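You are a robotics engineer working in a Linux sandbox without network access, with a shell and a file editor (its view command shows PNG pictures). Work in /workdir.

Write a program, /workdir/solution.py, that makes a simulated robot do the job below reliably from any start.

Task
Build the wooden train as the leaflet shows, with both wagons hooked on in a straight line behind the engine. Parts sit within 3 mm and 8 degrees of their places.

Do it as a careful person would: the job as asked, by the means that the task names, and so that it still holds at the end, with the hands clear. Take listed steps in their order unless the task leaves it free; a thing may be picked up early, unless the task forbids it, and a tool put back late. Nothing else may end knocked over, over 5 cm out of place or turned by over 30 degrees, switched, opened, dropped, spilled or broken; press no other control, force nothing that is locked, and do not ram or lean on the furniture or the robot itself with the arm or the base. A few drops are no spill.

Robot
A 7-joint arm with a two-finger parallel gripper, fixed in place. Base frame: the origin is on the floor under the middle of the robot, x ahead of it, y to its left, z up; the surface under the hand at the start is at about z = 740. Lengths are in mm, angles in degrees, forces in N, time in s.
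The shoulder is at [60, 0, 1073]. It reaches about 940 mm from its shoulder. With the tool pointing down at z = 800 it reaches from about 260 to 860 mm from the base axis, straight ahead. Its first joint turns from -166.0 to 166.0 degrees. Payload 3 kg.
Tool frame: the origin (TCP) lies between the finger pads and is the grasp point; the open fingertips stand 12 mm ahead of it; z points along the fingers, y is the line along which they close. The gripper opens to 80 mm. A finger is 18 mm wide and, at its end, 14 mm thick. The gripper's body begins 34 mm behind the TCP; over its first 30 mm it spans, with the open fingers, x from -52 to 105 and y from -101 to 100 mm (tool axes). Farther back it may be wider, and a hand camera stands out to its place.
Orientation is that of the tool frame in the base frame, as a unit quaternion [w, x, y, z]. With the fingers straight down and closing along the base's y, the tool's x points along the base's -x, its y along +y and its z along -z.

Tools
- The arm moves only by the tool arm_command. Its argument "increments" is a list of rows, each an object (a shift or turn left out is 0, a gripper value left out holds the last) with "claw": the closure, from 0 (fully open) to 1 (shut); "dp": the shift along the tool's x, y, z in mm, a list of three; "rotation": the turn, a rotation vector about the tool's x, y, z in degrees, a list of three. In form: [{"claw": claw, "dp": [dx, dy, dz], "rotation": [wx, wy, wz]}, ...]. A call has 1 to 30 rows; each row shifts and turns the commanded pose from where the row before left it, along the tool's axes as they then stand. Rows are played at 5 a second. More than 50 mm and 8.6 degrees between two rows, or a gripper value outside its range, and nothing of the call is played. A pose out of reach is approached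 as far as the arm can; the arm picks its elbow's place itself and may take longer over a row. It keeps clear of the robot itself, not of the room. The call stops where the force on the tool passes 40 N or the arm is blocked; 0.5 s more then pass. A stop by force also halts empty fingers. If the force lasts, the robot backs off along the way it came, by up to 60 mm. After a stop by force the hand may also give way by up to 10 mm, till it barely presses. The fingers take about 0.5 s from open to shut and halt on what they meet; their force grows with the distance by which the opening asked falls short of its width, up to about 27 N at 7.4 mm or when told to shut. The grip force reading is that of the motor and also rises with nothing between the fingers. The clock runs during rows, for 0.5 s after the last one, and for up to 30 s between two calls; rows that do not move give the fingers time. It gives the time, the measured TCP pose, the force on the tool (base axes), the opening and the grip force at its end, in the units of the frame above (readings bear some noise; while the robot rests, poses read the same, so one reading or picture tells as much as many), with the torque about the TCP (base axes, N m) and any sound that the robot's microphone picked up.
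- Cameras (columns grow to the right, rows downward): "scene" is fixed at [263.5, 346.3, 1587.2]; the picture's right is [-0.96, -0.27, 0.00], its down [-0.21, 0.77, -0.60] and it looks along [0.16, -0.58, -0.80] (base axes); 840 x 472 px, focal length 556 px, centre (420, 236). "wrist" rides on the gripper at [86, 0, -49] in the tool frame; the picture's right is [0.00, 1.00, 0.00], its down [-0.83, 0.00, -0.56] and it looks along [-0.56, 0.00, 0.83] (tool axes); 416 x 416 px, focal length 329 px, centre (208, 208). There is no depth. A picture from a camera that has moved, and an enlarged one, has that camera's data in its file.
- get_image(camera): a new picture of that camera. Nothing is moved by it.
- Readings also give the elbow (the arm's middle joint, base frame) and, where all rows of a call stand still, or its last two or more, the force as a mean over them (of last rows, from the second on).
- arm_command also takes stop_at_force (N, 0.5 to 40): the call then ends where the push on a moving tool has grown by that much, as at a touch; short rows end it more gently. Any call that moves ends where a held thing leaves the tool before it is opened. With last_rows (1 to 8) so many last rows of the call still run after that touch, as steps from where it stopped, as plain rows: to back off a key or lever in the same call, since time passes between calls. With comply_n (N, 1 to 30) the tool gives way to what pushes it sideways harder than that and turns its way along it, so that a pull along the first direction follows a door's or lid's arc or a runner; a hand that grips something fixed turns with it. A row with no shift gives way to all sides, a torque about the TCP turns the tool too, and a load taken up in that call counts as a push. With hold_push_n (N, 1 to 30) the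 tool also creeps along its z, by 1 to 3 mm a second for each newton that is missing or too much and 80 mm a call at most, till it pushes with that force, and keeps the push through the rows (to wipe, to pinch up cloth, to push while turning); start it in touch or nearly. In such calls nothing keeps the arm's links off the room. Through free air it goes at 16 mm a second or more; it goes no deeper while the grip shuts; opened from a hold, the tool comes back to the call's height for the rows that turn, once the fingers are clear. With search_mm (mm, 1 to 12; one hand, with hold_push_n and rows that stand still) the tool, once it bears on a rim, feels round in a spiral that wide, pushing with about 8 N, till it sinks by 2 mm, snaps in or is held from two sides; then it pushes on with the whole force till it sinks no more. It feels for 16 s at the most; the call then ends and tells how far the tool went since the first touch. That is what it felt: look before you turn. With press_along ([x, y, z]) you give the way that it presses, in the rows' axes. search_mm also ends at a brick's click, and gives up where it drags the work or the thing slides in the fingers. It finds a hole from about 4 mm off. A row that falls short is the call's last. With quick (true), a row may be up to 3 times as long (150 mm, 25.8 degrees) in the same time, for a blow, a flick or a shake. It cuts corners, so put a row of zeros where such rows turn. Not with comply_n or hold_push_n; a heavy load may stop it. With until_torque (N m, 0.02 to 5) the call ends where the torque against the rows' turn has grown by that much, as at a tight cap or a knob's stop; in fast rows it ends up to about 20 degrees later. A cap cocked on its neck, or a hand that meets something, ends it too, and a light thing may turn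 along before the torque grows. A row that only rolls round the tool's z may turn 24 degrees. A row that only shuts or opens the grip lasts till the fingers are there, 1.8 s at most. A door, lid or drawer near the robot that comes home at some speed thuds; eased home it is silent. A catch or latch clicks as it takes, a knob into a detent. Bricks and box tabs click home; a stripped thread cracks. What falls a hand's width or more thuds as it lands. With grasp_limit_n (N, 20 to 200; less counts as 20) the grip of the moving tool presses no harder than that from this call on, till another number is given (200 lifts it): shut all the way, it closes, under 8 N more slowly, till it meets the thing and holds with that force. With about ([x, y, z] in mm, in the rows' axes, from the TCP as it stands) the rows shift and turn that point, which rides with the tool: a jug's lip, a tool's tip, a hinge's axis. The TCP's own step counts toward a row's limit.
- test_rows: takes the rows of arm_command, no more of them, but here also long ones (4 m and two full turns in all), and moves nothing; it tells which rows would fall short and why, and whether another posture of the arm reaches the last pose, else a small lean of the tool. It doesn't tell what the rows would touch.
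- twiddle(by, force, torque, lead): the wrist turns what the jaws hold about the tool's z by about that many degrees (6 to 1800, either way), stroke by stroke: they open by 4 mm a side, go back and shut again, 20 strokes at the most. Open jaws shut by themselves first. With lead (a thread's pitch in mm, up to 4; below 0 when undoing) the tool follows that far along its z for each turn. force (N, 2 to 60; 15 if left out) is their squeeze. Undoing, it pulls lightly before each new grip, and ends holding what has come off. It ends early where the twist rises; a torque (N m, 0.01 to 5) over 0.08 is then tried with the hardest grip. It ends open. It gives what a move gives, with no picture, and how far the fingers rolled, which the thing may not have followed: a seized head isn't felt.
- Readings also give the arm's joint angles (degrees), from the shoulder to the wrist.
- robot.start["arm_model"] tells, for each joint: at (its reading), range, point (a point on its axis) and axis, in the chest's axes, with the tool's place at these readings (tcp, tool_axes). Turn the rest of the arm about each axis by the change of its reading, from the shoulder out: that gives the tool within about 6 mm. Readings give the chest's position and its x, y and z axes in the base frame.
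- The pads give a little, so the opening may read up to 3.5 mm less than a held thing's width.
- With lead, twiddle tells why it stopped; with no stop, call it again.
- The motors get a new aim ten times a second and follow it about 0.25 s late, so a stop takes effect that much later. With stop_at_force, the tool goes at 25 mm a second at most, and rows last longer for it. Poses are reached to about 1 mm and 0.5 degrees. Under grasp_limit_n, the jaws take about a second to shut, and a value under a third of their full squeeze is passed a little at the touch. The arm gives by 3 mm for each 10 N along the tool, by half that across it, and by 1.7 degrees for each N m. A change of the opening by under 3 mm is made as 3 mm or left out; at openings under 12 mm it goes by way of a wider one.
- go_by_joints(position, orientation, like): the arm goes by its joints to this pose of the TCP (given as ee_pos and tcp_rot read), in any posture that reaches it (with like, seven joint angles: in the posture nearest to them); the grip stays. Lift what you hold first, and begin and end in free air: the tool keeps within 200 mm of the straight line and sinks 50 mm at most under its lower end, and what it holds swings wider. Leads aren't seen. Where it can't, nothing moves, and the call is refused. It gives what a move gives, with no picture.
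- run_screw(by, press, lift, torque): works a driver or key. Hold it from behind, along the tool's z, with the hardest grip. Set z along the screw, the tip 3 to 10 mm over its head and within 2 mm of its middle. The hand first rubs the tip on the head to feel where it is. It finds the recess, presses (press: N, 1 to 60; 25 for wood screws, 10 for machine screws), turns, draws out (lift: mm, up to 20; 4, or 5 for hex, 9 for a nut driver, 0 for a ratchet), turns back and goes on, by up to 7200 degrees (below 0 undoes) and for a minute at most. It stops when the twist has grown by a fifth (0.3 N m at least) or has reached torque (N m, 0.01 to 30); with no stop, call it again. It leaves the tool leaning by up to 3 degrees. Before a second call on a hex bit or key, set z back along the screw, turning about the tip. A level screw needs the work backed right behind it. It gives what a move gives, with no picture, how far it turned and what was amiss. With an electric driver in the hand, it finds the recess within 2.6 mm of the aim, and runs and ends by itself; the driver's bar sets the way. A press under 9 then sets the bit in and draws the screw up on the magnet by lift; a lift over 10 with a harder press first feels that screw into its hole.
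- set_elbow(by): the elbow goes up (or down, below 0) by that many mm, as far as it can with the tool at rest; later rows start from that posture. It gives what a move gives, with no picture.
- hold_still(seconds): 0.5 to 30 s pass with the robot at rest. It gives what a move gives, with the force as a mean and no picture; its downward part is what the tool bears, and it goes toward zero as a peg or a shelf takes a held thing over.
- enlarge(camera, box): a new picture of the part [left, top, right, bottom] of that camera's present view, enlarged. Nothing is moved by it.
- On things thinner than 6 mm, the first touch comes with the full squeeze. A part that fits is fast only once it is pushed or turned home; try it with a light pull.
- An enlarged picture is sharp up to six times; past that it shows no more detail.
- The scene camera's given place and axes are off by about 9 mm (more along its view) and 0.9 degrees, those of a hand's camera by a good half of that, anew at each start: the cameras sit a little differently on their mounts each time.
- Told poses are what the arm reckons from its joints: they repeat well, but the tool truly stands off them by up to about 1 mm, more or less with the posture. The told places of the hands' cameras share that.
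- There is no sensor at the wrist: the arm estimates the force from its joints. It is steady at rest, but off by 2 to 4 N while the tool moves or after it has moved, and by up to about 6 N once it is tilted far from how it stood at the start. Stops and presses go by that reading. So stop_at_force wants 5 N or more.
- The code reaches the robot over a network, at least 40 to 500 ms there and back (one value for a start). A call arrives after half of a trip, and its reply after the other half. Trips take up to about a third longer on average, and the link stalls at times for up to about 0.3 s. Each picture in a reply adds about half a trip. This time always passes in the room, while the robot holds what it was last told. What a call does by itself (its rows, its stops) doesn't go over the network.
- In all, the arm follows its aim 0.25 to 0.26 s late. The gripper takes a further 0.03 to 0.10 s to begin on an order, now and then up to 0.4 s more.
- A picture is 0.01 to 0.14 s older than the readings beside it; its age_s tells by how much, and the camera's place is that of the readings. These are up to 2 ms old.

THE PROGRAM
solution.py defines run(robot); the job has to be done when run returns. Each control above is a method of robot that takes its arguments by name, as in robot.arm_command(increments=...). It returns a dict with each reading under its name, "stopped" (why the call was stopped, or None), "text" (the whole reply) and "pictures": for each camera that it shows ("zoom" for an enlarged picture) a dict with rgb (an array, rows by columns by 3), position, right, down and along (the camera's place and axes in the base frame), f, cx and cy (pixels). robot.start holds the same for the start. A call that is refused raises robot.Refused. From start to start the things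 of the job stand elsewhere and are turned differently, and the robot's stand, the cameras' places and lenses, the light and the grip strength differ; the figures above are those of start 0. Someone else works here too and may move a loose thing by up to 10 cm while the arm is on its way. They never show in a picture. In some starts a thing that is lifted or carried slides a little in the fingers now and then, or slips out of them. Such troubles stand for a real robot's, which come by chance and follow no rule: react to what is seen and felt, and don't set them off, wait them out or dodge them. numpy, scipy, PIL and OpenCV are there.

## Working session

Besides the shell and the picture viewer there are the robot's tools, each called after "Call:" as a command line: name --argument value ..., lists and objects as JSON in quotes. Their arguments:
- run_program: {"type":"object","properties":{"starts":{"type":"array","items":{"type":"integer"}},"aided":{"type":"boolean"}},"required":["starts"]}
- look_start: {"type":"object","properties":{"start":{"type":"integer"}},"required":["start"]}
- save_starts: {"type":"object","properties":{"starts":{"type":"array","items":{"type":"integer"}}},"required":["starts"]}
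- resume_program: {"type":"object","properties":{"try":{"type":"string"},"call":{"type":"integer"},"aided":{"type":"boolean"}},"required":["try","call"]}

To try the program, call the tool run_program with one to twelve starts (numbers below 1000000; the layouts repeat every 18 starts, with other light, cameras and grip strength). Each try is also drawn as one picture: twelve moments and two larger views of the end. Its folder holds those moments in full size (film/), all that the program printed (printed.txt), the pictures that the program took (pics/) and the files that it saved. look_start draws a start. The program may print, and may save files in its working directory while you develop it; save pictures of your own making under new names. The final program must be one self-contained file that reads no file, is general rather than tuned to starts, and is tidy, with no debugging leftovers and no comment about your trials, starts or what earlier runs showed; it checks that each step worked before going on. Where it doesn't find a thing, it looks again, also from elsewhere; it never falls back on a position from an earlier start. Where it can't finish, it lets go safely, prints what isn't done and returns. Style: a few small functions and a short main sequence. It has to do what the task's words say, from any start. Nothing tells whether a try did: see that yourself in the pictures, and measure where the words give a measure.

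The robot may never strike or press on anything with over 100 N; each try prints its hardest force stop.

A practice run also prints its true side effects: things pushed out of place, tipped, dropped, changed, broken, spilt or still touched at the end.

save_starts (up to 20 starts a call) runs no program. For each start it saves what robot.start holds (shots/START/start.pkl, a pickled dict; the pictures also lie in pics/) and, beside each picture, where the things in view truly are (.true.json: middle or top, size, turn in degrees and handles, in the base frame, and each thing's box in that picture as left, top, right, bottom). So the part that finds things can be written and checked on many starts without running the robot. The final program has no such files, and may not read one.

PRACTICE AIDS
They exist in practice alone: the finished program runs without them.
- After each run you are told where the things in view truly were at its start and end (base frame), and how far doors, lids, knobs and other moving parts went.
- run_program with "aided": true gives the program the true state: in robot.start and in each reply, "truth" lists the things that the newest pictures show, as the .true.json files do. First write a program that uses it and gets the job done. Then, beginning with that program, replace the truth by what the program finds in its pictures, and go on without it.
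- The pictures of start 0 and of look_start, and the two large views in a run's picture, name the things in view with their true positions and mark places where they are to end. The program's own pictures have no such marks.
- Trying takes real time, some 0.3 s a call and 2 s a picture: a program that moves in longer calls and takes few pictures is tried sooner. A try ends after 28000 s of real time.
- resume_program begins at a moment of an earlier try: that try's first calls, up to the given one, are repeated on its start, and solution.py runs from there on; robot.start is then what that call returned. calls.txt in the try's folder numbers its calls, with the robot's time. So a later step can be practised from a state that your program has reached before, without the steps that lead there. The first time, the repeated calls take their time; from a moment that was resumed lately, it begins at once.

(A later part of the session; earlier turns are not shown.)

```bash
cd /workdir && cat src/40_arm.py src/50_plan.py
```

```text
# ---------------------------------------------------------------- the arm

FLANGE, LINK = 207.0, 88.0  # from the TCP back to the last joint, and from there to the wrist
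LEEWAY = 3.0  # how far a move under way may pass the limits that a plan has to keep


def polar(point):
    """Azimuth and distance of a point about the arm's first joint."""
    x, y = point[:2] - SHOULDER[:2]
    return np.degrees(np.arctan2(y, x)), np.hypot(x, y)


def hand_pose(azimuth, radius, z, roll=0.0, lean_out=0.0, lean_aside=0.0):
    """A tool pose in polar terms. At roll 0 the camera is on the side of the base."""
    return (shift(*SHOULDER[:2]) @ spin(z=azimuth) @ pose((radius, 0, z), (lean_aside, -lean_out, 0))
            @ spin(z=roll) @ spin(y=180))


def hand_terms(T):
    """The inverse of hand_pose."""
    azimuth, radius = polar(T[:3, 3])
    local = spin(z=-azimuth) @ T @ spin(y=180)
    axis = np.cross((0, 0, 1), local[:3, 2])
    lean = unit(axis) * np.degrees(np.arctan2(norm(axis), local[2, 2]))
    roll = wrap(heading(spin(*-lean) @ local) - 45) + 45
    return np.array([azimuth, radius, T[2, 3], roll, -lean[1], lean[0]])


def posture(T):
    """Joint angles with the elbow on top, and the wrist's place as seen from the shoulder."""
    x, y, z = T[:3, :3].T
    flange = T[:3, 3] - FLANGE * z - SHOULDER
    forearm, upper, lower = unit(flange), 326.6, 392.8
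    for _ in range(5):
        link = -unit(forearm - (forearm @ z) * z)
        wrist = flange + LINK * link
        span = norm(wrist)
        rise = np.arcsin(wrist[2] / span)
        beta, gamma = (np.arccos(np.clip((a * a + span ** 2 - b * b) / (2 * a * span), -1, 1))
                       for a, b in ((upper, lower), (lower, upper)))
        pitch = rise - gamma - np.radians(12.1)
        forearm = np.r_[np.cos(pitch) * unit(wrist[:2]), np.sin(pitch)]
    joints = np.degrees([np.arctan2(wrist[1], wrist[0]), -rise - beta, 0, beta + gamma, 0,
                         np.arccos(forearm @ z), -np.arctan2(link @ y, link @ x)])
    joints += (0, 75.4, 0, 26.7, 0, 0, 0)
    joints[6] = wrap(joints[6] + 45) - 45
    return joints, wrist


def strain(T, leeway=0.0):
    """0 for an easy pose, rising toward the arm's limits, infinite beyond them."""
    joints, wrist = posture(T)
    span, roll, lean = norm(wrist), abs(joints[6] + 45), np.degrees(np.arccos(max(-1, -T[2, 2] - 1e-9)))
    if max(span - 715, joints[3] - 169, 8 - joints[5], roll - 156, (lean - 63.5) / 2) > leeway:
        return np.inf
    return max(0, span - 685) + max(0, joints[3] - 160) + max(0, roll - 120) / 5


def paced(route, length, angle, speed):
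    """Poses of route(0..1), one a row, with a soft start and end; speed is in mm a row."""
    rows = max(length / speed, angle / min(7.5, speed / 3), 1)
    ramp_rows = int(min(2, rows / 2))
    steps = np.r_[np.arange(1, ramp_rows + 1), np.full(int(np.ceil(rows)) - ramp_rows, ramp_rows + 1),
                  np.arange(ramp_rows, 0, -1)]
    return [route(s) for s in np.cumsum(steps) / steps.sum()]


def line(a, b, speed=40):
    step = twist(inv(a) @ b)
    return paced(lambda s: a @ pose(s * step[:3], s * step[3:]), norm(step[:3]), norm(step[3:]), speed)


def arc(a, b, speed=40):
    """Like line, but round the base, so that the wrist's roll stays within its range."""
    start, step = hand_terms(a), hand_terms(b) - hand_terms(a)
    length = norm([np.radians(step[0]) * max(start[1], start[1] + step[1]), step[1], step[2]])
    angle = norm([abs(step[0] + step[3]) + 0.3 * abs(step[0]), *step[4:]])
    return paced(lambda s: hand_pose(*(start + s * step)), length, 1.1 * angle, speed)


class Arm:
    """The robot's controls, in terms of tool poses; `aim` is the commanded pose."""

    def __init__(self, robot):
        self.robot, self.opening, self.adrift = robot, 80.0, False
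        self.read(robot.start)
        self.aim = self.tool

    def read(self, reply):
        w, x, y, z = reply['tcp_rot']
        self.tool = pose(reply['ee_pos'], Rotation.from_quat([x, y, z, w]).as_rotvec(degrees=True))
        self.reply, self.width = reply, reply['grip_width']
        return reply.get('stopped')

    def follow(self, poses, rest=0, **options):
        """Play the poses; returns why the arm stopped early, if it did."""
        pairs = list(zip([self.aim] + poses, poses))
        steps = [twist(inv(a) @ b) for a, b in pairs]
        rows = [{'dp': s[:3].tolist(), 'rotation': s[3:].tolist()} for s in steps] + [{}] * rest
        self.aim = poses[-1]
        for chunk in np.array_split(rows, -(-len(rows) // 30)):
            stopped = self.read(self.robot.arm_command(increments=list(chunk), **options))
            if stopped:
                way = [T for a, b in pairs for T in line(a, b, 0.3)]
                self.aim, self.adrift = min(way, key=lambda T: sum(differ(T, self.tool))), True
                return stopped
        return None

    def move(self, T, speed=40, rest=0, **options):
        return self.follow(line(self.aim, T, speed), rest, **options)

    def jump(self, T):
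        """Go to a pose in free air by the joints, ending with the elbow on top."""
        x, y, z, w = Rotation.from_matrix(T[:3, :3]).as_quat().tolist()
        try:
            stopped = self.read(self.robot.go_by_joints(
                position=T[:3, 3].tolist(), orientation=[w, x, y, z], like=posture(T)[0].tolist()))
        except self.robot.Refused:
            return self.follow(arc(self.aim, T), rest=1)
        self.aim, self.adrift = self.tool if stopped else T, bool(stopped)
        return stopped

    def jaws(self, opening):
        self.opening = float(np.clip(opening, 0, 80))
        self.read(self.robot.arm_command(increments=[{'claw': 1 - self.opening / 80}]))

    def picture(self):
        return self.robot.get_image(camera='wrist')['pictures']['wrist']


# ---------------------------------------------------------------- room and reach

Move = namedtuple('Move', 'cost thing grasp start goal')
NO_MOVE = Move(np.inf, None, None, None, None)


class Thing:
    """A part or vehicle; `load` lists (part, seat) of what it bears, `grasp` how it is held.

    It is `loose` till it is in its place, and `perched` if it stands askew above that place.
    """

    def __init__(self, name, kind, T=None):
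        self.name, self.kind, self.shape, self.pose = name, kind, kind.shape, T
        self.load, self.grasp, self.loose = [], None, bool(kind.grips) and name != 'engine'
        self.perched = False

    @property
    def body(self):
        return self.shape, self.pose

    def bear(self, load):
        self.load = load
        self.shape = self.kind.shape.joined([(part.shape, seat) for part, seat in load])


def cloud(bodies):
    return np.vstack([apply(T, shape.skin) for shape, T in bodies]).astype(np.float32)


def gaps(points, T, boxes, enough=25.0):
    """For boxes given in the frame T, the distance (up to `enough`) to the nearest point."""
    found = np.full(len(boxes), float(enough))
    for i, (low, high) in enumerate(boxes):
        middle, half = apply(T, (low + high) / 2), (high - low) / 2
        extent = np.abs(T[:3, :3]) @ (half + enough)
        near = points[points[:, 2] > middle[2] - extent[2]]
        near = near[np.abs(near[:, 0] - middle[0]) < extent[0]]
        near = near[np.abs(near[:, 1] - middle[1]) < extent[1]]
        found[i] = (np.abs((near - middle) @ T[:3, :3]) - half).max(1).min(initial=enough)
    return found


def lowest(T, boxes):
    """The height of the boxes' lowest corner."""
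    return min(apply(T, boxes.mean(1))[:, 2] - np.ptp(boxes, axis=1) @ np.abs(T[2, :3]) / 2)


def around(points, T, reach=330):
    return points[norm(points[:, :2] - T[:2, 3], axis=1) < reach]


def room(points, T, boxes, enough):
    """Like gaps, for the hand's boxes and the arm's wrist."""
    wrist = apply(inv(T), SHOULDER + posture(T)[1]) + np.array([[[-55] * 3, [55] * 3]])
    return gaps(points, T, np.vstack([boxes, wrist]), enough)


class Grasp:
    """A way to hold a thing: the tool's pose in the thing's frame, and the jaws' widths."""

    def __init__(self, tool, width, cost=0.0):
        self.tool, self.width, self.cost = tool, width, cost
        self.opening = min(width + 13, 80)
        self.boxes = hand_boxes(self.opening)

    def bother(self, T, points, leeway=0.0):
        """The cost of using the grasp on the thing at T, among these obstacles."""
        tool = T @ self.tool
        if lowest(tool, self.boxes) < TABLE + 1.5 - leeway:
            return np.inf
        cost = max(strain(tool, leeway), strain(raised(tool, 60), leeway))
        if np.isfinite(cost):
            free = room(points, tool, self.boxes, 12)
            cost += np.sum(100 / free - 100 / 12) if free.min() > 2 - leeway / 2 else np.inf
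        return cost


def upright_grasps(kind):
    for (point, azimuths, width, cost), tilt in product(kind.grips, TILTS):
        for azimuth in azimuths if kind.turn else (0,):
            tool = pose(point, (0, 0, azimuth)) @ spin(y=180 + tilt)
            yield Grasp(tool @ shift(z=min(0, 30 - abs(tilt)) / 4), width, cost + abs(tilt))


def fallen_grasps(kind, rest):
    """Grasps by which a fallen thing can be raised, and rough ones to get it out of a corner."""
    lying, heights = kind.rests[rest], kind.falls[rest - 1][1]
    for azimuth, width in sorted({(a, grip[2]) for grip in kind.grips for a in grip[1]}):
        if abs(spin(z=azimuth)[:3, 1] @ lying[2, :3]) < 0.05:
            for z, tilt in product(heights, range(-180, 180, 3)):
                tool = pose((0, 0, z), (0, 0, azimuth)) @ spin(y=180 + tilt) @ shift(z=-4)
                lean = np.degrees(np.arccos(np.clip(-(lying @ tool)[2, 2], -1, 1)))
                if lean < 60:
                    yield Grasp(tool, width, (lean + abs(tilt) + z - heights[0]) / 2)
    for azimuth, tilt in product(AROUND, (0, 20, -20, 42)):
        low, high = bounds(kind.shape, spin(z=-azimuth) @ lying)[0]
        middle = (*(low + high)[:2] / 2, max(14, high[2] - 22))
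        if high[1] - low[1] < 70:
            tool = inv(lying) @ spin(z=azimuth) @ pose(middle, (0, 180 + tilt, 0))
            yield Grasp(tool, high[1] - low[1], 100 + abs(tilt))


@lru_cache(maxsize=None)
def grasps(kind, shape, rest):
    """The ways to hold a thing that lies in a rest, with the hand clear of it and of the table."""
    found, lying = [], kind.rests[rest]
    for grasp in fallen_grasps(kind, rest) if rest else upright_grasps(kind):
        lack = max(0, 2 - lowest(lying @ grasp.tool, grasp.boxes))
        grasp.tool = shift(*lack * lying[2, :3]) @ grasp.tool
        if lack < 4 and gaps(shape.skin, grasp.tool, grasp.boxes, 2).min() > 1.5:
            found.append(grasp)
    return found


def alike(kind, T):
    """The turns of a pose about the vertical that make no difference to a thing."""
    return [pose(T[:3, 3], (0, 0, turn)) @ shift(*-T[:3, 3]) @ T
            for turn in range(0, 360, 360 if kind.rest(T) else kind.turn or 15)]


def best_move(thing, goal, points):
    """The cheapest way to move a thing to a goal among obstacles; with no goal, to pick it up."""
    kind = thing.kind
    if thing.grasp:
        goals = alike(kind, thing.pose if goal is None else goal)
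        costs = [0 if goal is None else thing.grasp.bother(T, points, LEEWAY - 1) for T in goals]
        return Move(min(costs), thing, thing.grasp, thing.pose, goals[np.argmin(costs)])
    rest, here, best = kind.rest(thing.pose), around(points, thing.pose), NO_MOVE
    start = thing.pose if thing.perched else kind.grounded(thing.pose)
    starts = [start] if kind.turn or rest else [start @ spin(z=turn) for turn in AROUND]
    goals, there = (starts, None) if goal is None else (alike(kind, goal), around(points, goal))
    for grasp in sorted(grasps(kind, thing.shape, rest), key=lambda grasp: grasp.cost):
        if grasp.cost >= best.cost or lowest(goals[0] @ grasp.tool, grasp.boxes) < TABLE:
            continue
        costs = np.array([[grasp.cost + grasp.bother(T, here)] for T in starts])
        if goal is not None and costs.min() < best.cost:
            first, last = ([hand_terms(T @ grasp.tool)[3] for T in Ts] for Ts in (starts, goals))
            costs = costs + [grasp.bother(T, there) for T in goals]
            costs += np.abs(np.subtract.outer(first, last)) / 60
        i, j = np.unravel_index(costs.argmin(), costs.shape)
        if costs[i, j] < best.cost:
            best = Move(costs[i, j], thing, grasp, starts[i], goals[j])
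    return best


def stances(thing):
    """Ways to let go of a thing over the origin, with their costs; upright is best.

    Where the hand can't turn a fallen thing all the way, it may be let go a little short. As a
    last resort, a held thing is put down as it hangs from the upright hand.
    """
    kind, up = thing.kind, thing.pose[2, :3]
    if thing.grasp:
        hanging = spin(y=180) @ inv(thing.grasp.tool)
        yield 500, landed(thing.shape, shift(*-hanging[:3, 3]) @ hanging)
    for rest in kind.rests[:1 if up[2] > 0.9 else None]:
        if rest[2, 2] < -0.2 and rest is not kind.rests[kind.rest(thing.pose)]:
            continue
        axis, cost = np.cross(rest[2, :3], up), 200 * (1 - rest[2, 2]) ** 2
        for share in (0, 0.5, 1) if norm(axis) > 0.4 else (0,):
            leaning = rest @ spin(*-share * (kind.lean if rest[2, 2] > 0.9 else 14) * unit(axis))
            yield cost + 20 * share, landed(thing.shape, leaning)


def turns(kind, stance):
    """The headings worth trying for a thing that is put down in a stance."""
    return range(0, 360 if kind.rest(stance) else max(kind.turn, 1), 45)


def route(start, end, points, boxes):
    """Poses from one place to another: up, round the base at the least clear height, and down."""
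    a, b = hand_terms(start), hand_terms(end)
    ways = sorted(product((2000, 560, 430), range(0, 331, 30)), key=lambda w: w[1] + 6e4 / w[0])
    for least, (radius, rise) in product((15, 6), ways):
        z = max(a[2], b[2]) + rise
        corners = [hand_pose(t[0], min(t[1], limit), z, *t[3:])
                   for t, limit in ((a, 2000), (a, radius), (b, radius), (b, 2000))]
        level = [T for p, q in zip(corners, corners[1:]) if not np.allclose(p, q) for T in arc(p, q)]
        if z < 1150 and all(np.isfinite(strain(T, LEEWAY)) and room(points, T, boxes, least).min() >= least
                            for T in level):
            return ((line(start, corners[0]) if z > a[2] + 1 else []) + level
                    + (line(corners[-1], end) if z > b[2] + 1 else [])) or [end]
    raise Trouble('no clear way for the hand')


class Layout:
    """Where everything is, and what to move next."""

    def __init__(self):
        self.kinds, self.things, self.area, self.placed = catalogue(), [], None, {}
        self.unchecked = []
        self.missing = [Thing(name, kind) for name, kind in self.kinds.items()
                        for _ in range(max(1, [step[0] for step in STEPS].count(name)))]
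        self.fixtures = [(Shape([('white', lathe([(105, 0), (105, 450)]))]), shift(60, 0, TABLE))]

    @property
    def todo(self):
        return [step for step in range(len(STEPS)) if step not in self.placed]

    def attach(self, step, thing, carrier):
        """Note that a step is done, which is yet to be checked."""
        seat = shift(*STEPS[step][2])
        self.placed[step], thing.loose, thing.pose = thing, False, carrier.pose @ seat
        if thing.kind.turn < 360:
            carrier.bear(carrier.load + [(thing, seat)])
            self.things.remove(thing)
        self.doubt(carrier)

    def doubt(self, *vehicles):
        self.unchecked += [vehicle for vehicle in vehicles if vehicle not in self.unchecked]

    def detach(self, thing, carrier):
        """Note that a part is not in its seat after all."""
        self.placed = {step: part for step, part in self.placed.items() if part is not thing}
        carrier.bear([entry for entry in carrier.load if entry[0] is not thing])
        thing.loose = True
        self.missing.append(thing)

    def named(self, name):
        return [thing for thing in self.things if thing.name == name]

    def lose(self, thing):
        """Note that a thing is not where it was thought to be."""
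        if thing.perched:
            return self.try_seat(thing)
        self.things.remove(thing)
        self.missing.append(thing)
        if thing.load:
            self.doubt(thing)

    def try_seat(self, thing):
        """Take a part to be in its seat, till a look at the vehicle tells better."""
        step = next(step for step in self.todo if STEPS[step][0] == thing.name)
        thing.perched = False
        self.attach(step, thing, next(t for t in self.things + self.missing if t.name == STEPS[step][1]))

    def found(self, thing, T, perched=False):
        thing.pose, thing.perched = T, perched
        self.missing.remove(thing)
        self.things.append(thing)

    def bodies(self, *but):
        return self.fixtures + [t.body for t in self.things if t not in but and not t.grasp]

    def seat(self, step):
        """Where the part of a step belongs, as the train stands now."""
        _, carrier, place, _ = STEPS[step]
        if self.named(carrier)[0].loose:
            return self.seat([s[0] for s in STEPS].index(carrier)) @ shift(*place)
        return self.named(carrier)[0].pose @ shift(*place)

    def coming(self, until):
        """The bodies that the train gains before a step."""
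        return [(self.kinds[STEPS[step][0]].shape, self.seat(step)) for step in self.todo if step < until]

    def next_move(self):
        """The move that does the next step, or one that makes room for it; and which it is."""
        step, loose = self.todo[0], [thing for thing in self.things if thing.loose]
        goal, now, new = self.seat(step), self.bodies(*loose), self.coming(step + 1)
        parts = sorted(self.named(STEPS[step][0]),
                       key=lambda t: (not t.grasp, norm(t.pose[:2, 3] - goal[:2, 3])))
        for thing in loose:
            if thing is parts[0] or norm(thing.pose[:2, 3] - goal[:2, 3]) > 250:
                continue
            before, after = (best_move(thing, None, cloud(b)).cost for b in (now, now + new))
            covered = gaps(cloud([thing.body]), goal, bounds(new[0][0]))[0] < 12
            if covered or after > max(40, before + 20):
                parking = self.parking(thing)
                if parking.thing:
                    return parking, False
        move = best_move(parts[0], goal, cloud(self.bodies(parts[0])))
        others = [self.hindrance(parts[0], goal, move.cost - 30)] if move.cost > 50 else []
        if not move.thing:
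            others += sorted(loose, key=lambda t: norm(t.pose[:2, 3] - parts[0].pose[:2, 3]))[:4]
        for other in filter(None, others):
            parking = self.parking(other)
            if parking.thing:
                return parking, False
        if not move.thing:
            raise Trouble(f'no way to move the {parts[0].name}')
        return move, True

    def hindrance(self, thing, goal, limit):
        """A loose thing without which a move would cost less than the limit."""
        others = [t for t in self.things if t.loose and t is not thing]
        move = best_move(thing, goal, cloud(self.bodies(thing, *others)))
        if move.cost >= limit:
            return None
        bother = [sum(move.grasp.bother(T, cloud([other.body])) for T in (move.start, move.goal))
                  for other in others]
        return others[np.argmax(bother)] if others else None

    def outside(self, places):
        """How far places lie outside the area that is known to be table."""
        return (places @ self.area.equations[:, :2].T + self.area.equations[:, 2]).max(1)

    def spots(self, thing):
        """Free places on the table, away from the train and within easy reach, the best first."""
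        low, high = self.area.min_bound, self.area.max_bound
        grid = np.array(list(product(*(np.arange(a, b, 15) for a, b in zip(low, high)))))
        size = norm(thing.shape.skin[:, :2], axis=1).max()
        others, train = (cKDTree(cloud(b)[::3, :2]).query(grid)[0] - size
                         for b in (self.bodies(thing), self.coming(len(STEPS))))
        radius, way = norm(grid - SHOULDER[:2], axis=1), norm(grid - thing.pose[:2, 3], axis=1)
        cost = (np.maximum(0, 60 - others) + np.maximum(0, 90 - train) / 2 + way / 20
                + np.maximum(0, np.abs(radius - 500) - 140) / 2)
        cost[(self.outside(grid) > -size) | (others < 15) | (train < 25)] = np.inf
        while np.isfinite(cost.min()):
            best = grid[cost.argmin()]
            cost[norm(grid - best, axis=1) < 40] = np.inf
            yield best

    def sequel(self, thing, goal, points):
        """The cost of what comes after putting a thing down: seating it, or else raising it."""
        parked = Thing(thing.name, thing.kind, thing.kind.grounded(goal))
        if thing.kind.rest(goal) == 0:
            step = max(i for i, s in enumerate(STEPS) if s[0] == thing.name)
            later = cloud(self.bodies(*[t for t in self.things if t.loose]) + self.coming(step))
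            return min(100, best_move(parked, self.seat(step), later).cost)
        place = pose((*goal[:2, 3], TABLE), (0, 0, polar(goal[:3, 3])[0]))
        costs = (best_move(parked, place @ spin(z=turn) @ stance, points).cost
                 for _, stance in stances(parked) if 0.3 < stance[2, 2] - parked.pose[2, 2] < 1.3
                 for turn in turns(thing.kind, stance))
        return next(filter(np.isfinite, costs), 1000)

    def parking(self, thing, depth=0):
        """A move to a free place from which the thing can later go to its seat."""
        points = cloud(self.bodies(thing))
        lifting = best_move(thing, None, points).cost
        other = lifting > 90 and depth < 3 and self.hindrance(thing, None, lifting - 40)
        best = self.parking(other, depth + 1) if other else NO_MOVE
        if best.thing or np.isinf(lifting):
            return best
        least, spots = np.inf, list(islice(self.spots(thing), 8))
        choices = [(toll + 12 * rank, pose((*spot, TABLE), (0, 0, polar(spot)[0] + turn)) @ stance)
                   for (toll, stance), (rank, spot) in product(stances(thing), enumerate(spots))
                   for turn in turns(thing.kind, stance)]
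        moves = ((toll, best_move(thing, goal, points))
                 for toll, goal in sorted(choices, key=lambda choice: choice[0]) if toll + 70 < least)
        for toll, move in islice(((toll, move) for toll, move in moves if move.thing), 25):
            cost = toll + move.cost
            cost += self.sequel(thing, move.goal, points) if cost < least else 0
            if cost < least and (cost < 1000 + toll or thing.grasp):
                best, least = move, cost
        return best
```

```bash
cd /workdir && cat src/60_eyes.py src/70_job.py
```

```text
# ---------------------------------------------------------------- keeping track of things

class Hand:
    """The arm with its camera and what it holds, moving among the things of a layout."""

    def __init__(self, robot):
        self.arm, self.layout = Arm(robot), Layout()
        self.sample = robot.start['pictures']['wrist']
        self.mount = inv(self.arm.tool) @ View(self.sample).told
        self.correction, self.tint = np.eye(4), None
        self.held, self.anchor, self.unsure = None, None, False
        overview = View(robot.start['pictures']['scene'])
        self.middle = polar(overview.ground(overview.centre))[0]

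    @property
    def hold(self):
        """The held thing's pose in the tool frame."""
        return inv(self.held.grasp.tool)

    def view(self, picture, width):
        view = View(picture, self.correction, tint=self.tint)
        view.tool = view.told @ inv(self.mount)
        view.cover = [(fingers(round(width)), view.tool)]
        if self.held:
            self.measure_hold(view)
            view.cover.append(self.held.body)
        return view

    def look(self):
        return self.view(self.arm.picture(), self.arm.width)

    def take(self, thing, grasp):
        """Shut the fingers on a thing."""
        self.arm.jaws(0)
        width = self.arm.width
        if not 4 < width < grasp.width + 6:
            self.arm.jaws(grasp.opening)
            raise Trouble(f'the fingers missed the {thing.name}')
        self.held, self.anchor, self.unsure = thing, inv(self.arm.tool) @ thing.pose, False
        self.anchor[1, 3] = inv(grasp.tool)[1, 3]
        thing.grasp = Grasp(inv(self.anchor), grasp.width if width > grasp.width - 5 else width)
        thing.perched = False

    @property
    def dropped(self):
        return self.held and self.arm.width < 0.6 * self.held.grasp.width

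    def measure_hold(self, view):
        """Measure how the held thing sits in the fingers: as it was taken, unless it has slid."""
        held, blockers = self.held, self.layout.bodies()
        if self.dropped:
            raise Trouble(f'the {held.name} has left the fingers')
        held.pose = view.tool @ self.hold
        shown, bare = (visible_edges(*held.body, view, bodies)[1] for bodies in (blockers, []))
        if shown < 0.6 * bare:
            return
        axes = spin(z=heading(spin(z=-90) @ view.tool @ spin(z=90)))

        def attempt(x, z, turn, spread):
            start = shift(*axes[:3, :3] @ (x, 0, z)) @ view.tool @ spin(y=turn) @ self.anchor
            T, support, _ = fit(held.shape, start, [view], blockers, spread, axes,
                                (4, 3, 2, 1.5, 1, 0.7, 0.7))
            return support - 0.002 * (abs(x) + abs(z) + abs(turn)), T

        support, T = attempt(0, 0, 0, (0.1, 1, 0.5, 0.3, 0.3, 1))
        if support < 0.7 or max(differ(view.tool @ self.anchor, T)) > 2:
            slid, there = max((attempt(*start, (0.3, 1, 3, 0.5, 4, 1)) for start in
                               product((0, 6, -6), (0, -6, -12), (0, 10, -10))), key=lambda a: a[0])
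            if slid > 0.5 and (slid > support + 0.08 or max(differ(view.tool @ self.anchor, T)) > 2):
                support, T, self.anchor = slid, there, inv(view.tool) @ there
        self.unsure = support < 0.5
        if not self.unsure:
            held.pose, held.grasp = T, Grasp(inv(T) @ view.tool, held.grasp.width)

    def let_go(self):
        self.arm.jaws(self.held.grasp.opening)
        self.held.grasp = self.held = None

    def boxes(self):
        """The hand and what it holds."""
        boxes = hand_boxes(max(self.arm.width, self.arm.opening))
        return np.vstack([boxes, bounds(self.held.shape, self.hold)]) if self.held else boxes

    def fits(self, T, least):
        clear = room(cloud(self.layout.bodies()), T, self.boxes(), least).min() >= least
        return clear and np.isfinite(strain(T))

    def check(self, stopped):
        if stopped:
            raise Trouble(f'the arm stopped: {stopped}')

    def travel(self, T):
        way = route(self.arm.aim, T, cloud(self.layout.bodies()), self.boxes())
        self.check(self.arm.follow(way, rest=1))
        if self.arm.adrift or abs(self.arm.reply['joint angles'][2]) > 25:
            self.check(self.arm.jump(T))

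    def close_in(self, T):
        """Go to a pose near by: straight if that is free, else across first and then down."""
        start, level = self.arm.aim, raised(T, self.arm.aim[2, 3] - T[2, 3])
        direct = line(start, T, 25)
        free = level[2, 3] < T[2, 3] + 30 or all(self.fits(step, 5) for step in direct[:-2])
        self.check(self.arm.follow(direct if free else line(start, level) + line(level, T, 25), rest=1))

    def rise(self, height):
        """Go straight up till the hand and what it holds are that high above the table."""
        lack = TABLE + height - lowest(self.arm.aim, self.boxes())
        while lack > 5 and np.isinf(strain(raised(self.arm.aim, lack))):
            lack -= 5
        if lack > 5:
            self.check(self.arm.move(raised(self.arm.aim, lack), 20))

    def viewpoint(self, point, distance, roll, lean):
        """The tool pose from which the camera looks at a point, leaning about the fingers' line."""
        T = hand_pose(*polar(point), point[2], roll) @ spin(y=lean)
        return T @ shift(*-apply(self.mount, (0, 0, distance)))

    def sight(self, thing, T):
        """The share of a thing's edges that the camera would see with the tool at T."""
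        view = View(self.sample)
        view.pose, view.cover = T @ self.mount @ self.correction, [(fingers(round(self.arm.width)), T)]
        view.cover += [(self.held.shape, T @ self.hold)] if self.held else []
        return visible_edges(*thing.body, view, self.layout.bodies(thing))[1]

    def vantage(self, thing, T):
        """A free tool pose not far over T from which a thing shows well."""
        forward, toward = (unit(v * (1, 1, 0)) for v in (-T[:3, 0], thing.pose[:3, 3] - T[:3, 3]))
        offsets = [35 * forward, 0 * forward, 70 * forward] + [d * toward for d in (60, 110, 160)]
        stands = [raised(shift(*offset) @ T, rise) for rise in (65, 110) for offset in offsets]
        merits = [min(self.sight(thing, stand), 0.6) - differ(stand, T)[0] / 1500 - 0.002 * i
                  if self.fits(stand, 15) else -9 for i, stand in enumerate(stands)]
        return stands[np.argmax(merits)]

    def look_at(self, point, count, stands):
        """Views of a point from the first few of the stands (roll, lean, distance) that are free."""
        views = []
        for roll, lean, distance in stands:
            T = self.viewpoint(point, distance, roll, lean)
            if len(views) < count and lowest(T, self.boxes()) > TABLE + 100 and self.fits(T, 25):
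                self.travel(T)
                views.append(self.look())
        return views

    def locate(self, thing, views):
        """Measure where a thing stands, near to where it was; a vehicle may have rolled."""
        blockers, best = self.layout.bodies(thing), (1.05, None)
        free, starts = open_pixels(views[-1], blockers), [thing.kind.grounded(thing.pose)]
        spread = (3, 3, 0.5, 0.1, 0.1, 3)
        if thing.perched:
            starts, spread = [thing.pose], (1, 1, 0.5, 1, 1, 1)
        elif thing.kind.turn == 360:
            starts += [starts[0] @ shift(x) for x in (5, -5, 10, -10, 15, -15)]
            starts += [starts[0] @ spin(z=180)] * thing.loose
        for start in starts:
            T, support, _ = fit(thing.shape, start, views, blockers, spread,
                                reaches=(5, 4, 2.5, 1.5, 1, 0.7))
            match = overlap(thing.kind.colour, thing.shape, T, views[-1], free)[0]
            if support > 0.4 and match > 0.2 and support + match > best[0]:
                best = support + match + 0.01, T
            if support > 0.85 and match > 0.8:
                break
        if best[1] is None:
            self.layout.lose(thing)
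            raise Trouble(f'the {thing.name} is not where it was')
        thing.pose = best[1]

    def watch(self, view):
        """See that no loose thing has come to stand near the hand."""
        layout = self.layout
        colours = {thing.kind.colour for thing in layout.things if thing.loose}
        for place in strangers(view, colours, layout.bodies()):
            near = norm(place[:2] - view.tool[:2, 3]) < 170 and layout.outside(place[None, :2])[0] < 0
            if near and norm(cloud(layout.fixtures)[:, :2] - place[:2], axis=1).min() > 25:
                raise Trouble('something is in the way')

    def seats(self, carrier):
        """For each part of a vehicle: the part, its seat, and the bodies that may hide it."""
        bodies = self.layout.bodies(carrier) + [(carrier.kind.shape, carrier.pose)]
        return [(part, carrier.pose @ seat,
                 bodies + [(p.shape, carrier.pose @ s) for p, s in carrier.load if p is not part])
                for part, seat in carrier.load]

    def in_order(self, carrier, view):
        """Does the view leave no doubt about those parts of a vehicle that it shows?"""
        scores = [at_home(part, seat, [view], others) for part, seat, others in self.seats(carrier)]
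        return all(score is None or score > 0.6 for score in scores)

    def inspect(self, carrier):
        """Measure a vehicle from several sides, and see that its parts sit in their seats."""
        side = heading(carrier.pose) - polar(carrier.pose[:3, 3])[0] + 90
        rolls = sorted(((side + turn + 135) % 360 - 135 for turn in (0, 180, 50, 230, -50, 130)),
                       key=lambda roll: abs(np.sin(np.radians(roll - side))))
        views = self.look_at(apply(carrier.pose, (0, 0, 50)), 3,
                             [(roll, lean, 210) for lean in (0, 25) for roll in rolls])
        self.locate(carrier, views or [self.look()])
        self.layout.unchecked.remove(carrier)
        for part, seat, others in self.seats(carrier):
            T = whereabouts(part, seat, views, others)
            if T is not seat:
                self.layout.detach(part, carrier)
                if T is not None:
                    self.layout.found(part, T, perched=True)

    def sweep(self, span):
        """Pictures of the table from high up, in two arcs round the base."""
        side, pictures = (1 if polar(self.arm.aim[:3, 3])[0] < self.middle else -1), []
        for radius, lean, step, way in ((400, -30, 25, side), (620, -14, 15, -side)):
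            for azimuth in np.linspace(-span, span, 1 + round(2 * span / step)):
                T = hand_pose(self.middle + way * azimuth, radius, 1060, 0, lean)
                if self.arm.aim[2, 3] < 1000:
                    self.travel(T)
                else:
                    self.check(self.arm.jump(T))
                pictures.append((self.arm.picture(), self.arm.width))
        if self.tint is None:
            self.tint = commonest_tint([picture for picture, _ in pictures])
        return [self.view(*entry) for entry in pictures]

    def calibrate(self, engine, survey):
        """Look at the engine from all sides to learn where the camera truly sits on the hand."""
        fixtures, views, poses = self.layout.fixtures, [], []
        for stand in ((-80, 0, 200), (-20, 25, 260), (40, 0, 160), (100, -15, 220), (170, 15, 200),
                      (0, -10, 170), (70, 25, 200), (-60, 20, 170), (20, 15, 200), (130, 25, 240)):
            for view in self.look_at(apply(engine.pose, (0, 0, 40)), len(views) < 5, [stand]):
                rough = [T for T in guesses(engine, np.eye(4), view, open_pixels(view, fixtures))
                         if max(differ(T, engine.pose)) < 30]
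                fits = [fit(engine.shape, T, [view], [], (5, 5, 3, 1, 1, 4), reaches=(7, 5, 4, 3, 2))
                        for T in rough + [engine.pose]]
                T, support, _ = max(fits, key=lambda entry: entry[1])
                if support > 0.7:
                    views, poses = views + [view], poses + [T]
        if len(views) < 3:
            raise Trouble('the engine does not show from close by')
        T, correction, miss = reconcile(engine.shape, poses, views)
        if miss > 4:
            raise Trouble('the views of the engine disagree')
        engine.pose, self.correction = calibrate(engine.shape, T, correction, views, fixtures)
        for view in survey:
            view.pose = view.told @ self.correction
        return views

    def spot(self, thing, views, rests, hints=()):
        """Note where a missing thing is, if the views show it."""
        found = find(thing, views, self.layout.bodies(), rests, hints)
        if found and found[0][0] > 0.55:
            self.layout.found(thing, found[0][1])
        return thing not in self.layout.missing

    def search(self, thing, views):
        """Look from close by at the places where the views seem to show a missing thing."""
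        rests = thing.kind.rests
        leads = [T for score, T in find(thing, views, self.layout.bodies(), rests) if score > 0.45]
        for _ in range(2):
            if leads:
                place = apply(leads[0], thing.shape.centre)
                close = self.look_at(place, 3, [(roll, lean, 170 + thing.shape.radius)
                                                for lean in (5, 25, -15) for roll in (0, 90, -80, 170)])
                if self.spot(thing, close or views, rests, leads[:1]):
                    return
                leads = [T for T in leads if norm(apply(T, thing.shape.centre) - place) > 40]

    def survey(self, span):
        """Find the leaflet and the parts."""
        self.layout = layout = Layout()
        views = self.sweep(span)
        layout.fixtures.append((leaflet(), find_leaflet(leaflet(), views)[0]))
        if not self.spot(layout.missing[0], views, [np.eye(4)]):
            raise Trouble('cannot find the engine')
        views += self.calibrate(layout.things[0], views)
        stand = find_leaflet(leaflet(), views)[0]
        layout.fixtures[-1] = leaflet(), stand
        for thing in list(layout.missing):
            self.spot(thing, views, [np.eye(4)])
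        corners = apply(stand, [(0, -210, 0), (0, 210, 0)])
        layout.area = ConvexHull(np.vstack([cloud([t.body for t in layout.things]), corners])[:, :2])

    def review(self, point):
        """Look round a point, and then farther afield, till every part is accounted for."""
        layout, views = self.layout, []
        for span in (0, 45, 75):
            views += self.sweep(span) if span else self.look_at(point, 3, (
                (0, 15, 340), (70, 20, 340), (-70, 20, 340), (0, 0, 340), (140, 30, 340)))
            for thing in [t for t in layout.things if t is not self.held]:
                blockers = layout.bodies(thing)
                frees = [open_pixels(view, blockers) for view in views]
                score, shown = likeness(thing.kind.colour, *thing.body, views, frees, blockers)
                if thing.perched or shown > 0.5 and score < 0.55:
                    layout.lose(thing)
            for thing in list(layout.missing):
                self.search(thing, views)
            if not any(thing.kind.grips for thing in layout.missing):
                return
        raise Trouble(f'cannot find: {", ".join(thing.name for thing in layout.missing)}')


# ---------------------------------------------------------------- the job

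def approach(hand, mark, place, wary):
    """Bring the tool to place(), which follows the mark as it is measured in each new picture."""
    views = []
    for _ in range(4):
        views.append(hand.look())
        if mark and hand.sight(mark, hand.arm.tool) > 0.25:
            before = mark.pose
            hand.locate(mark, views[:1] + views[1:][-1:])
            if max(differ(before, mark.pose)) > 8:
                raise Trouble(f'the {mark.name} has moved')
        if wary and len(views) == 1:
            hand.watch(views[0])
        distance, angle = differ(hand.arm.aim, place())
        if distance < 2 and angle < 1.5:
            break
        hand.close_in(place())
    return place()


def descend(arm, above, depth):
    """Go straight down from a pose close by, till a touch; returns the way that was left."""
    arm.follow([above] + line(above, raised(above, -depth), 4), stop_at_force=7)
    return arm.aim[2, 3] - above[2, 3] + depth


def pick(hand, move, wary):
    arm, thing, grasp = hand.arm, move.thing, move.grasp
    thing.pose = move.start
    over = bounds(*thing.body)[0, 1, 2] - (thing.pose @ grasp.tool)[2, 3] + 24

    def place():
        return raised(thing.pose @ grasp.tool, over)

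    arm.jaws(grasp.opening)
    hand.travel(raised(place(), 55))
    above = approach(hand, thing, place, wary)
    grasp.cost += 10
    if descend(arm, above, over) > 2.5:
        raise Trouble(f'the fingers met something on their way down to the {thing.name}')
    out = unit((0, 0, 1) + thing.perched * thing.pose[:3, 2])
    hand.take(thing, grasp)
    hand.check(arm.move(shift(*45 * out) @ arm.aim, 20, rest=1))
    hand.look()
    grasp.cost -= 10 * (not hand.unsure)


def lower(hand, mark, goal, entry, press, wary):
    """Put the held thing down at goal(), from `entry` above it; True if it got there."""
    above = approach(hand, mark, lambda: raised(goal(), entry + 6) @ inv(hand.hold), wary)
    if mark and (hand.unsure or np.isinf(hand.held.grasp.bother(goal(), cloud(hand.layout.bodies()), LEEWAY))):
        raise Trouble(f'the {hand.held.name} has slid too far in the fingers')
    descend(hand.arm, above, entry + 6 + press)
    hand.look()
    return hand.held.pose[2, 3] - goal()[2, 3] < 2.5


def release(hand, rise):
    hand.let_go()
    hand.check(hand.arm.move(raised(hand.arm.aim, rise), 25, rest=1))


def park(hand, goal, wary):
    thing = hand.held
    hand.travel(raised(goal, 60) @ inv(hand.hold))
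    if not (lower(hand, None, lambda: goal, 14, 3, wary) or hand.unsure):
        raise Trouble(f'the {thing.name} met something on its way down to the table')
    release(hand, 80)
    hand.locate(thing, [hand.look()])


def mount(hand, goal, wary):
    layout, thing, step = hand.layout, hand.held, hand.layout.todo[0]
    _, name, place, entry = STEPS[step]
    carrier = layout.named(name)[0]
    seat = inv(carrier.pose) @ goal
    press = 0.5 if thing.kind.turn < 360 and abs(place[0]) > 50 else 4
    hand.travel(hand.vantage(carrier, raised(goal, entry + 6) @ inv(hand.hold)))
    for attempt in range(3):
        if lower(hand, carrier, lambda: carrier.pose @ seat, entry, press, wary and not attempt):
            break
        gap = hand.held.pose[2, 3] - goal[2, 3]
        hand.check(hand.arm.move(raised(hand.arm.aim, entry + 25 - gap), 10, rest=1))
    else:
        raise Trouble(f'the {thing.name} does not go into its seat')
    layout.attach(step, thing, carrier)
    release(hand, entry + 55)
    view = hand.look()
    hand.locate(thing if thing.kind.turn == 360 else carrier, [view])
    if not any(thing.kind.rocks) and hand.in_order(carrier, view):
        layout.unchecked.remove(carrier)


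def advance(hand, wary):
    """Put the next part on the train, or move one that is in the way."""
    layout = hand.layout
    if hand.held:
        move, final = layout.parking(hand.held), False
        if not move.thing:
            raise Trouble(f'no place to put the {hand.held.name} down')
    else:
        move, final = layout.next_move()
        pick(hand, move, wary)
    (mount if final else park)(hand, move.goal, wary)
    if not layout.todo:
        layout.doubt(*[thing for thing in layout.things if thing.load])


def recover(hand):
    """Get clear after a trouble, and see where things are now."""
    layout, place, held = hand.layout, np.r_[hand.arm.tool[:2, 3], TABLE], hand.held
    hand.rise(110)
    if hand.dropped:
        hand.let_go()
        seat = layout.seat(layout.todo[0])
        held.perched = (held.name == STEPS[layout.todo[0]][0] and held.kind.turn < 360
                        and norm(seat[:2, 3] - place[:2]) < 60)
        layout.lose(held)
    if not hand.held:
        hand.arm.jaws(80)
    hand.review(place)


def give_up(hand):
    """Put down what is held, and say what is not done."""
    for _ in range(3):
        try:
            if hand.held:
                recover(hand) if hand.dropped else advance(hand, False)
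        except Trouble:
            hand.rise(110)
    print('Not done:', ', '.join(STEPS[step][0] for step in hand.layout.todo) or 'the last check')


def run(robot):
    hand, setbacks, troubled, wary = Hand(robot), 0, False, True
    for _ in range(200):
        layout = hand.layout
        try:
            if layout.area is None:
                hand.survey(45 + 15 * min(setbacks, 2))
            elif troubled or any(thing.kind.grips for thing in layout.missing):
                recover(hand)
            elif layout.unchecked and not hand.held:
                hand.inspect(layout.unchecked[0])
            elif layout.todo:
                advance(hand, wary)
                wary = True
            else:
                break
            troubled = False
        except Trouble:
            setbacks, troubled, wary = setbacks + 1, True, False
            if setbacks > 12:
                break
    if troubled or hand.layout.todo:
        give_up(hand)
    hand.rise(150)
```

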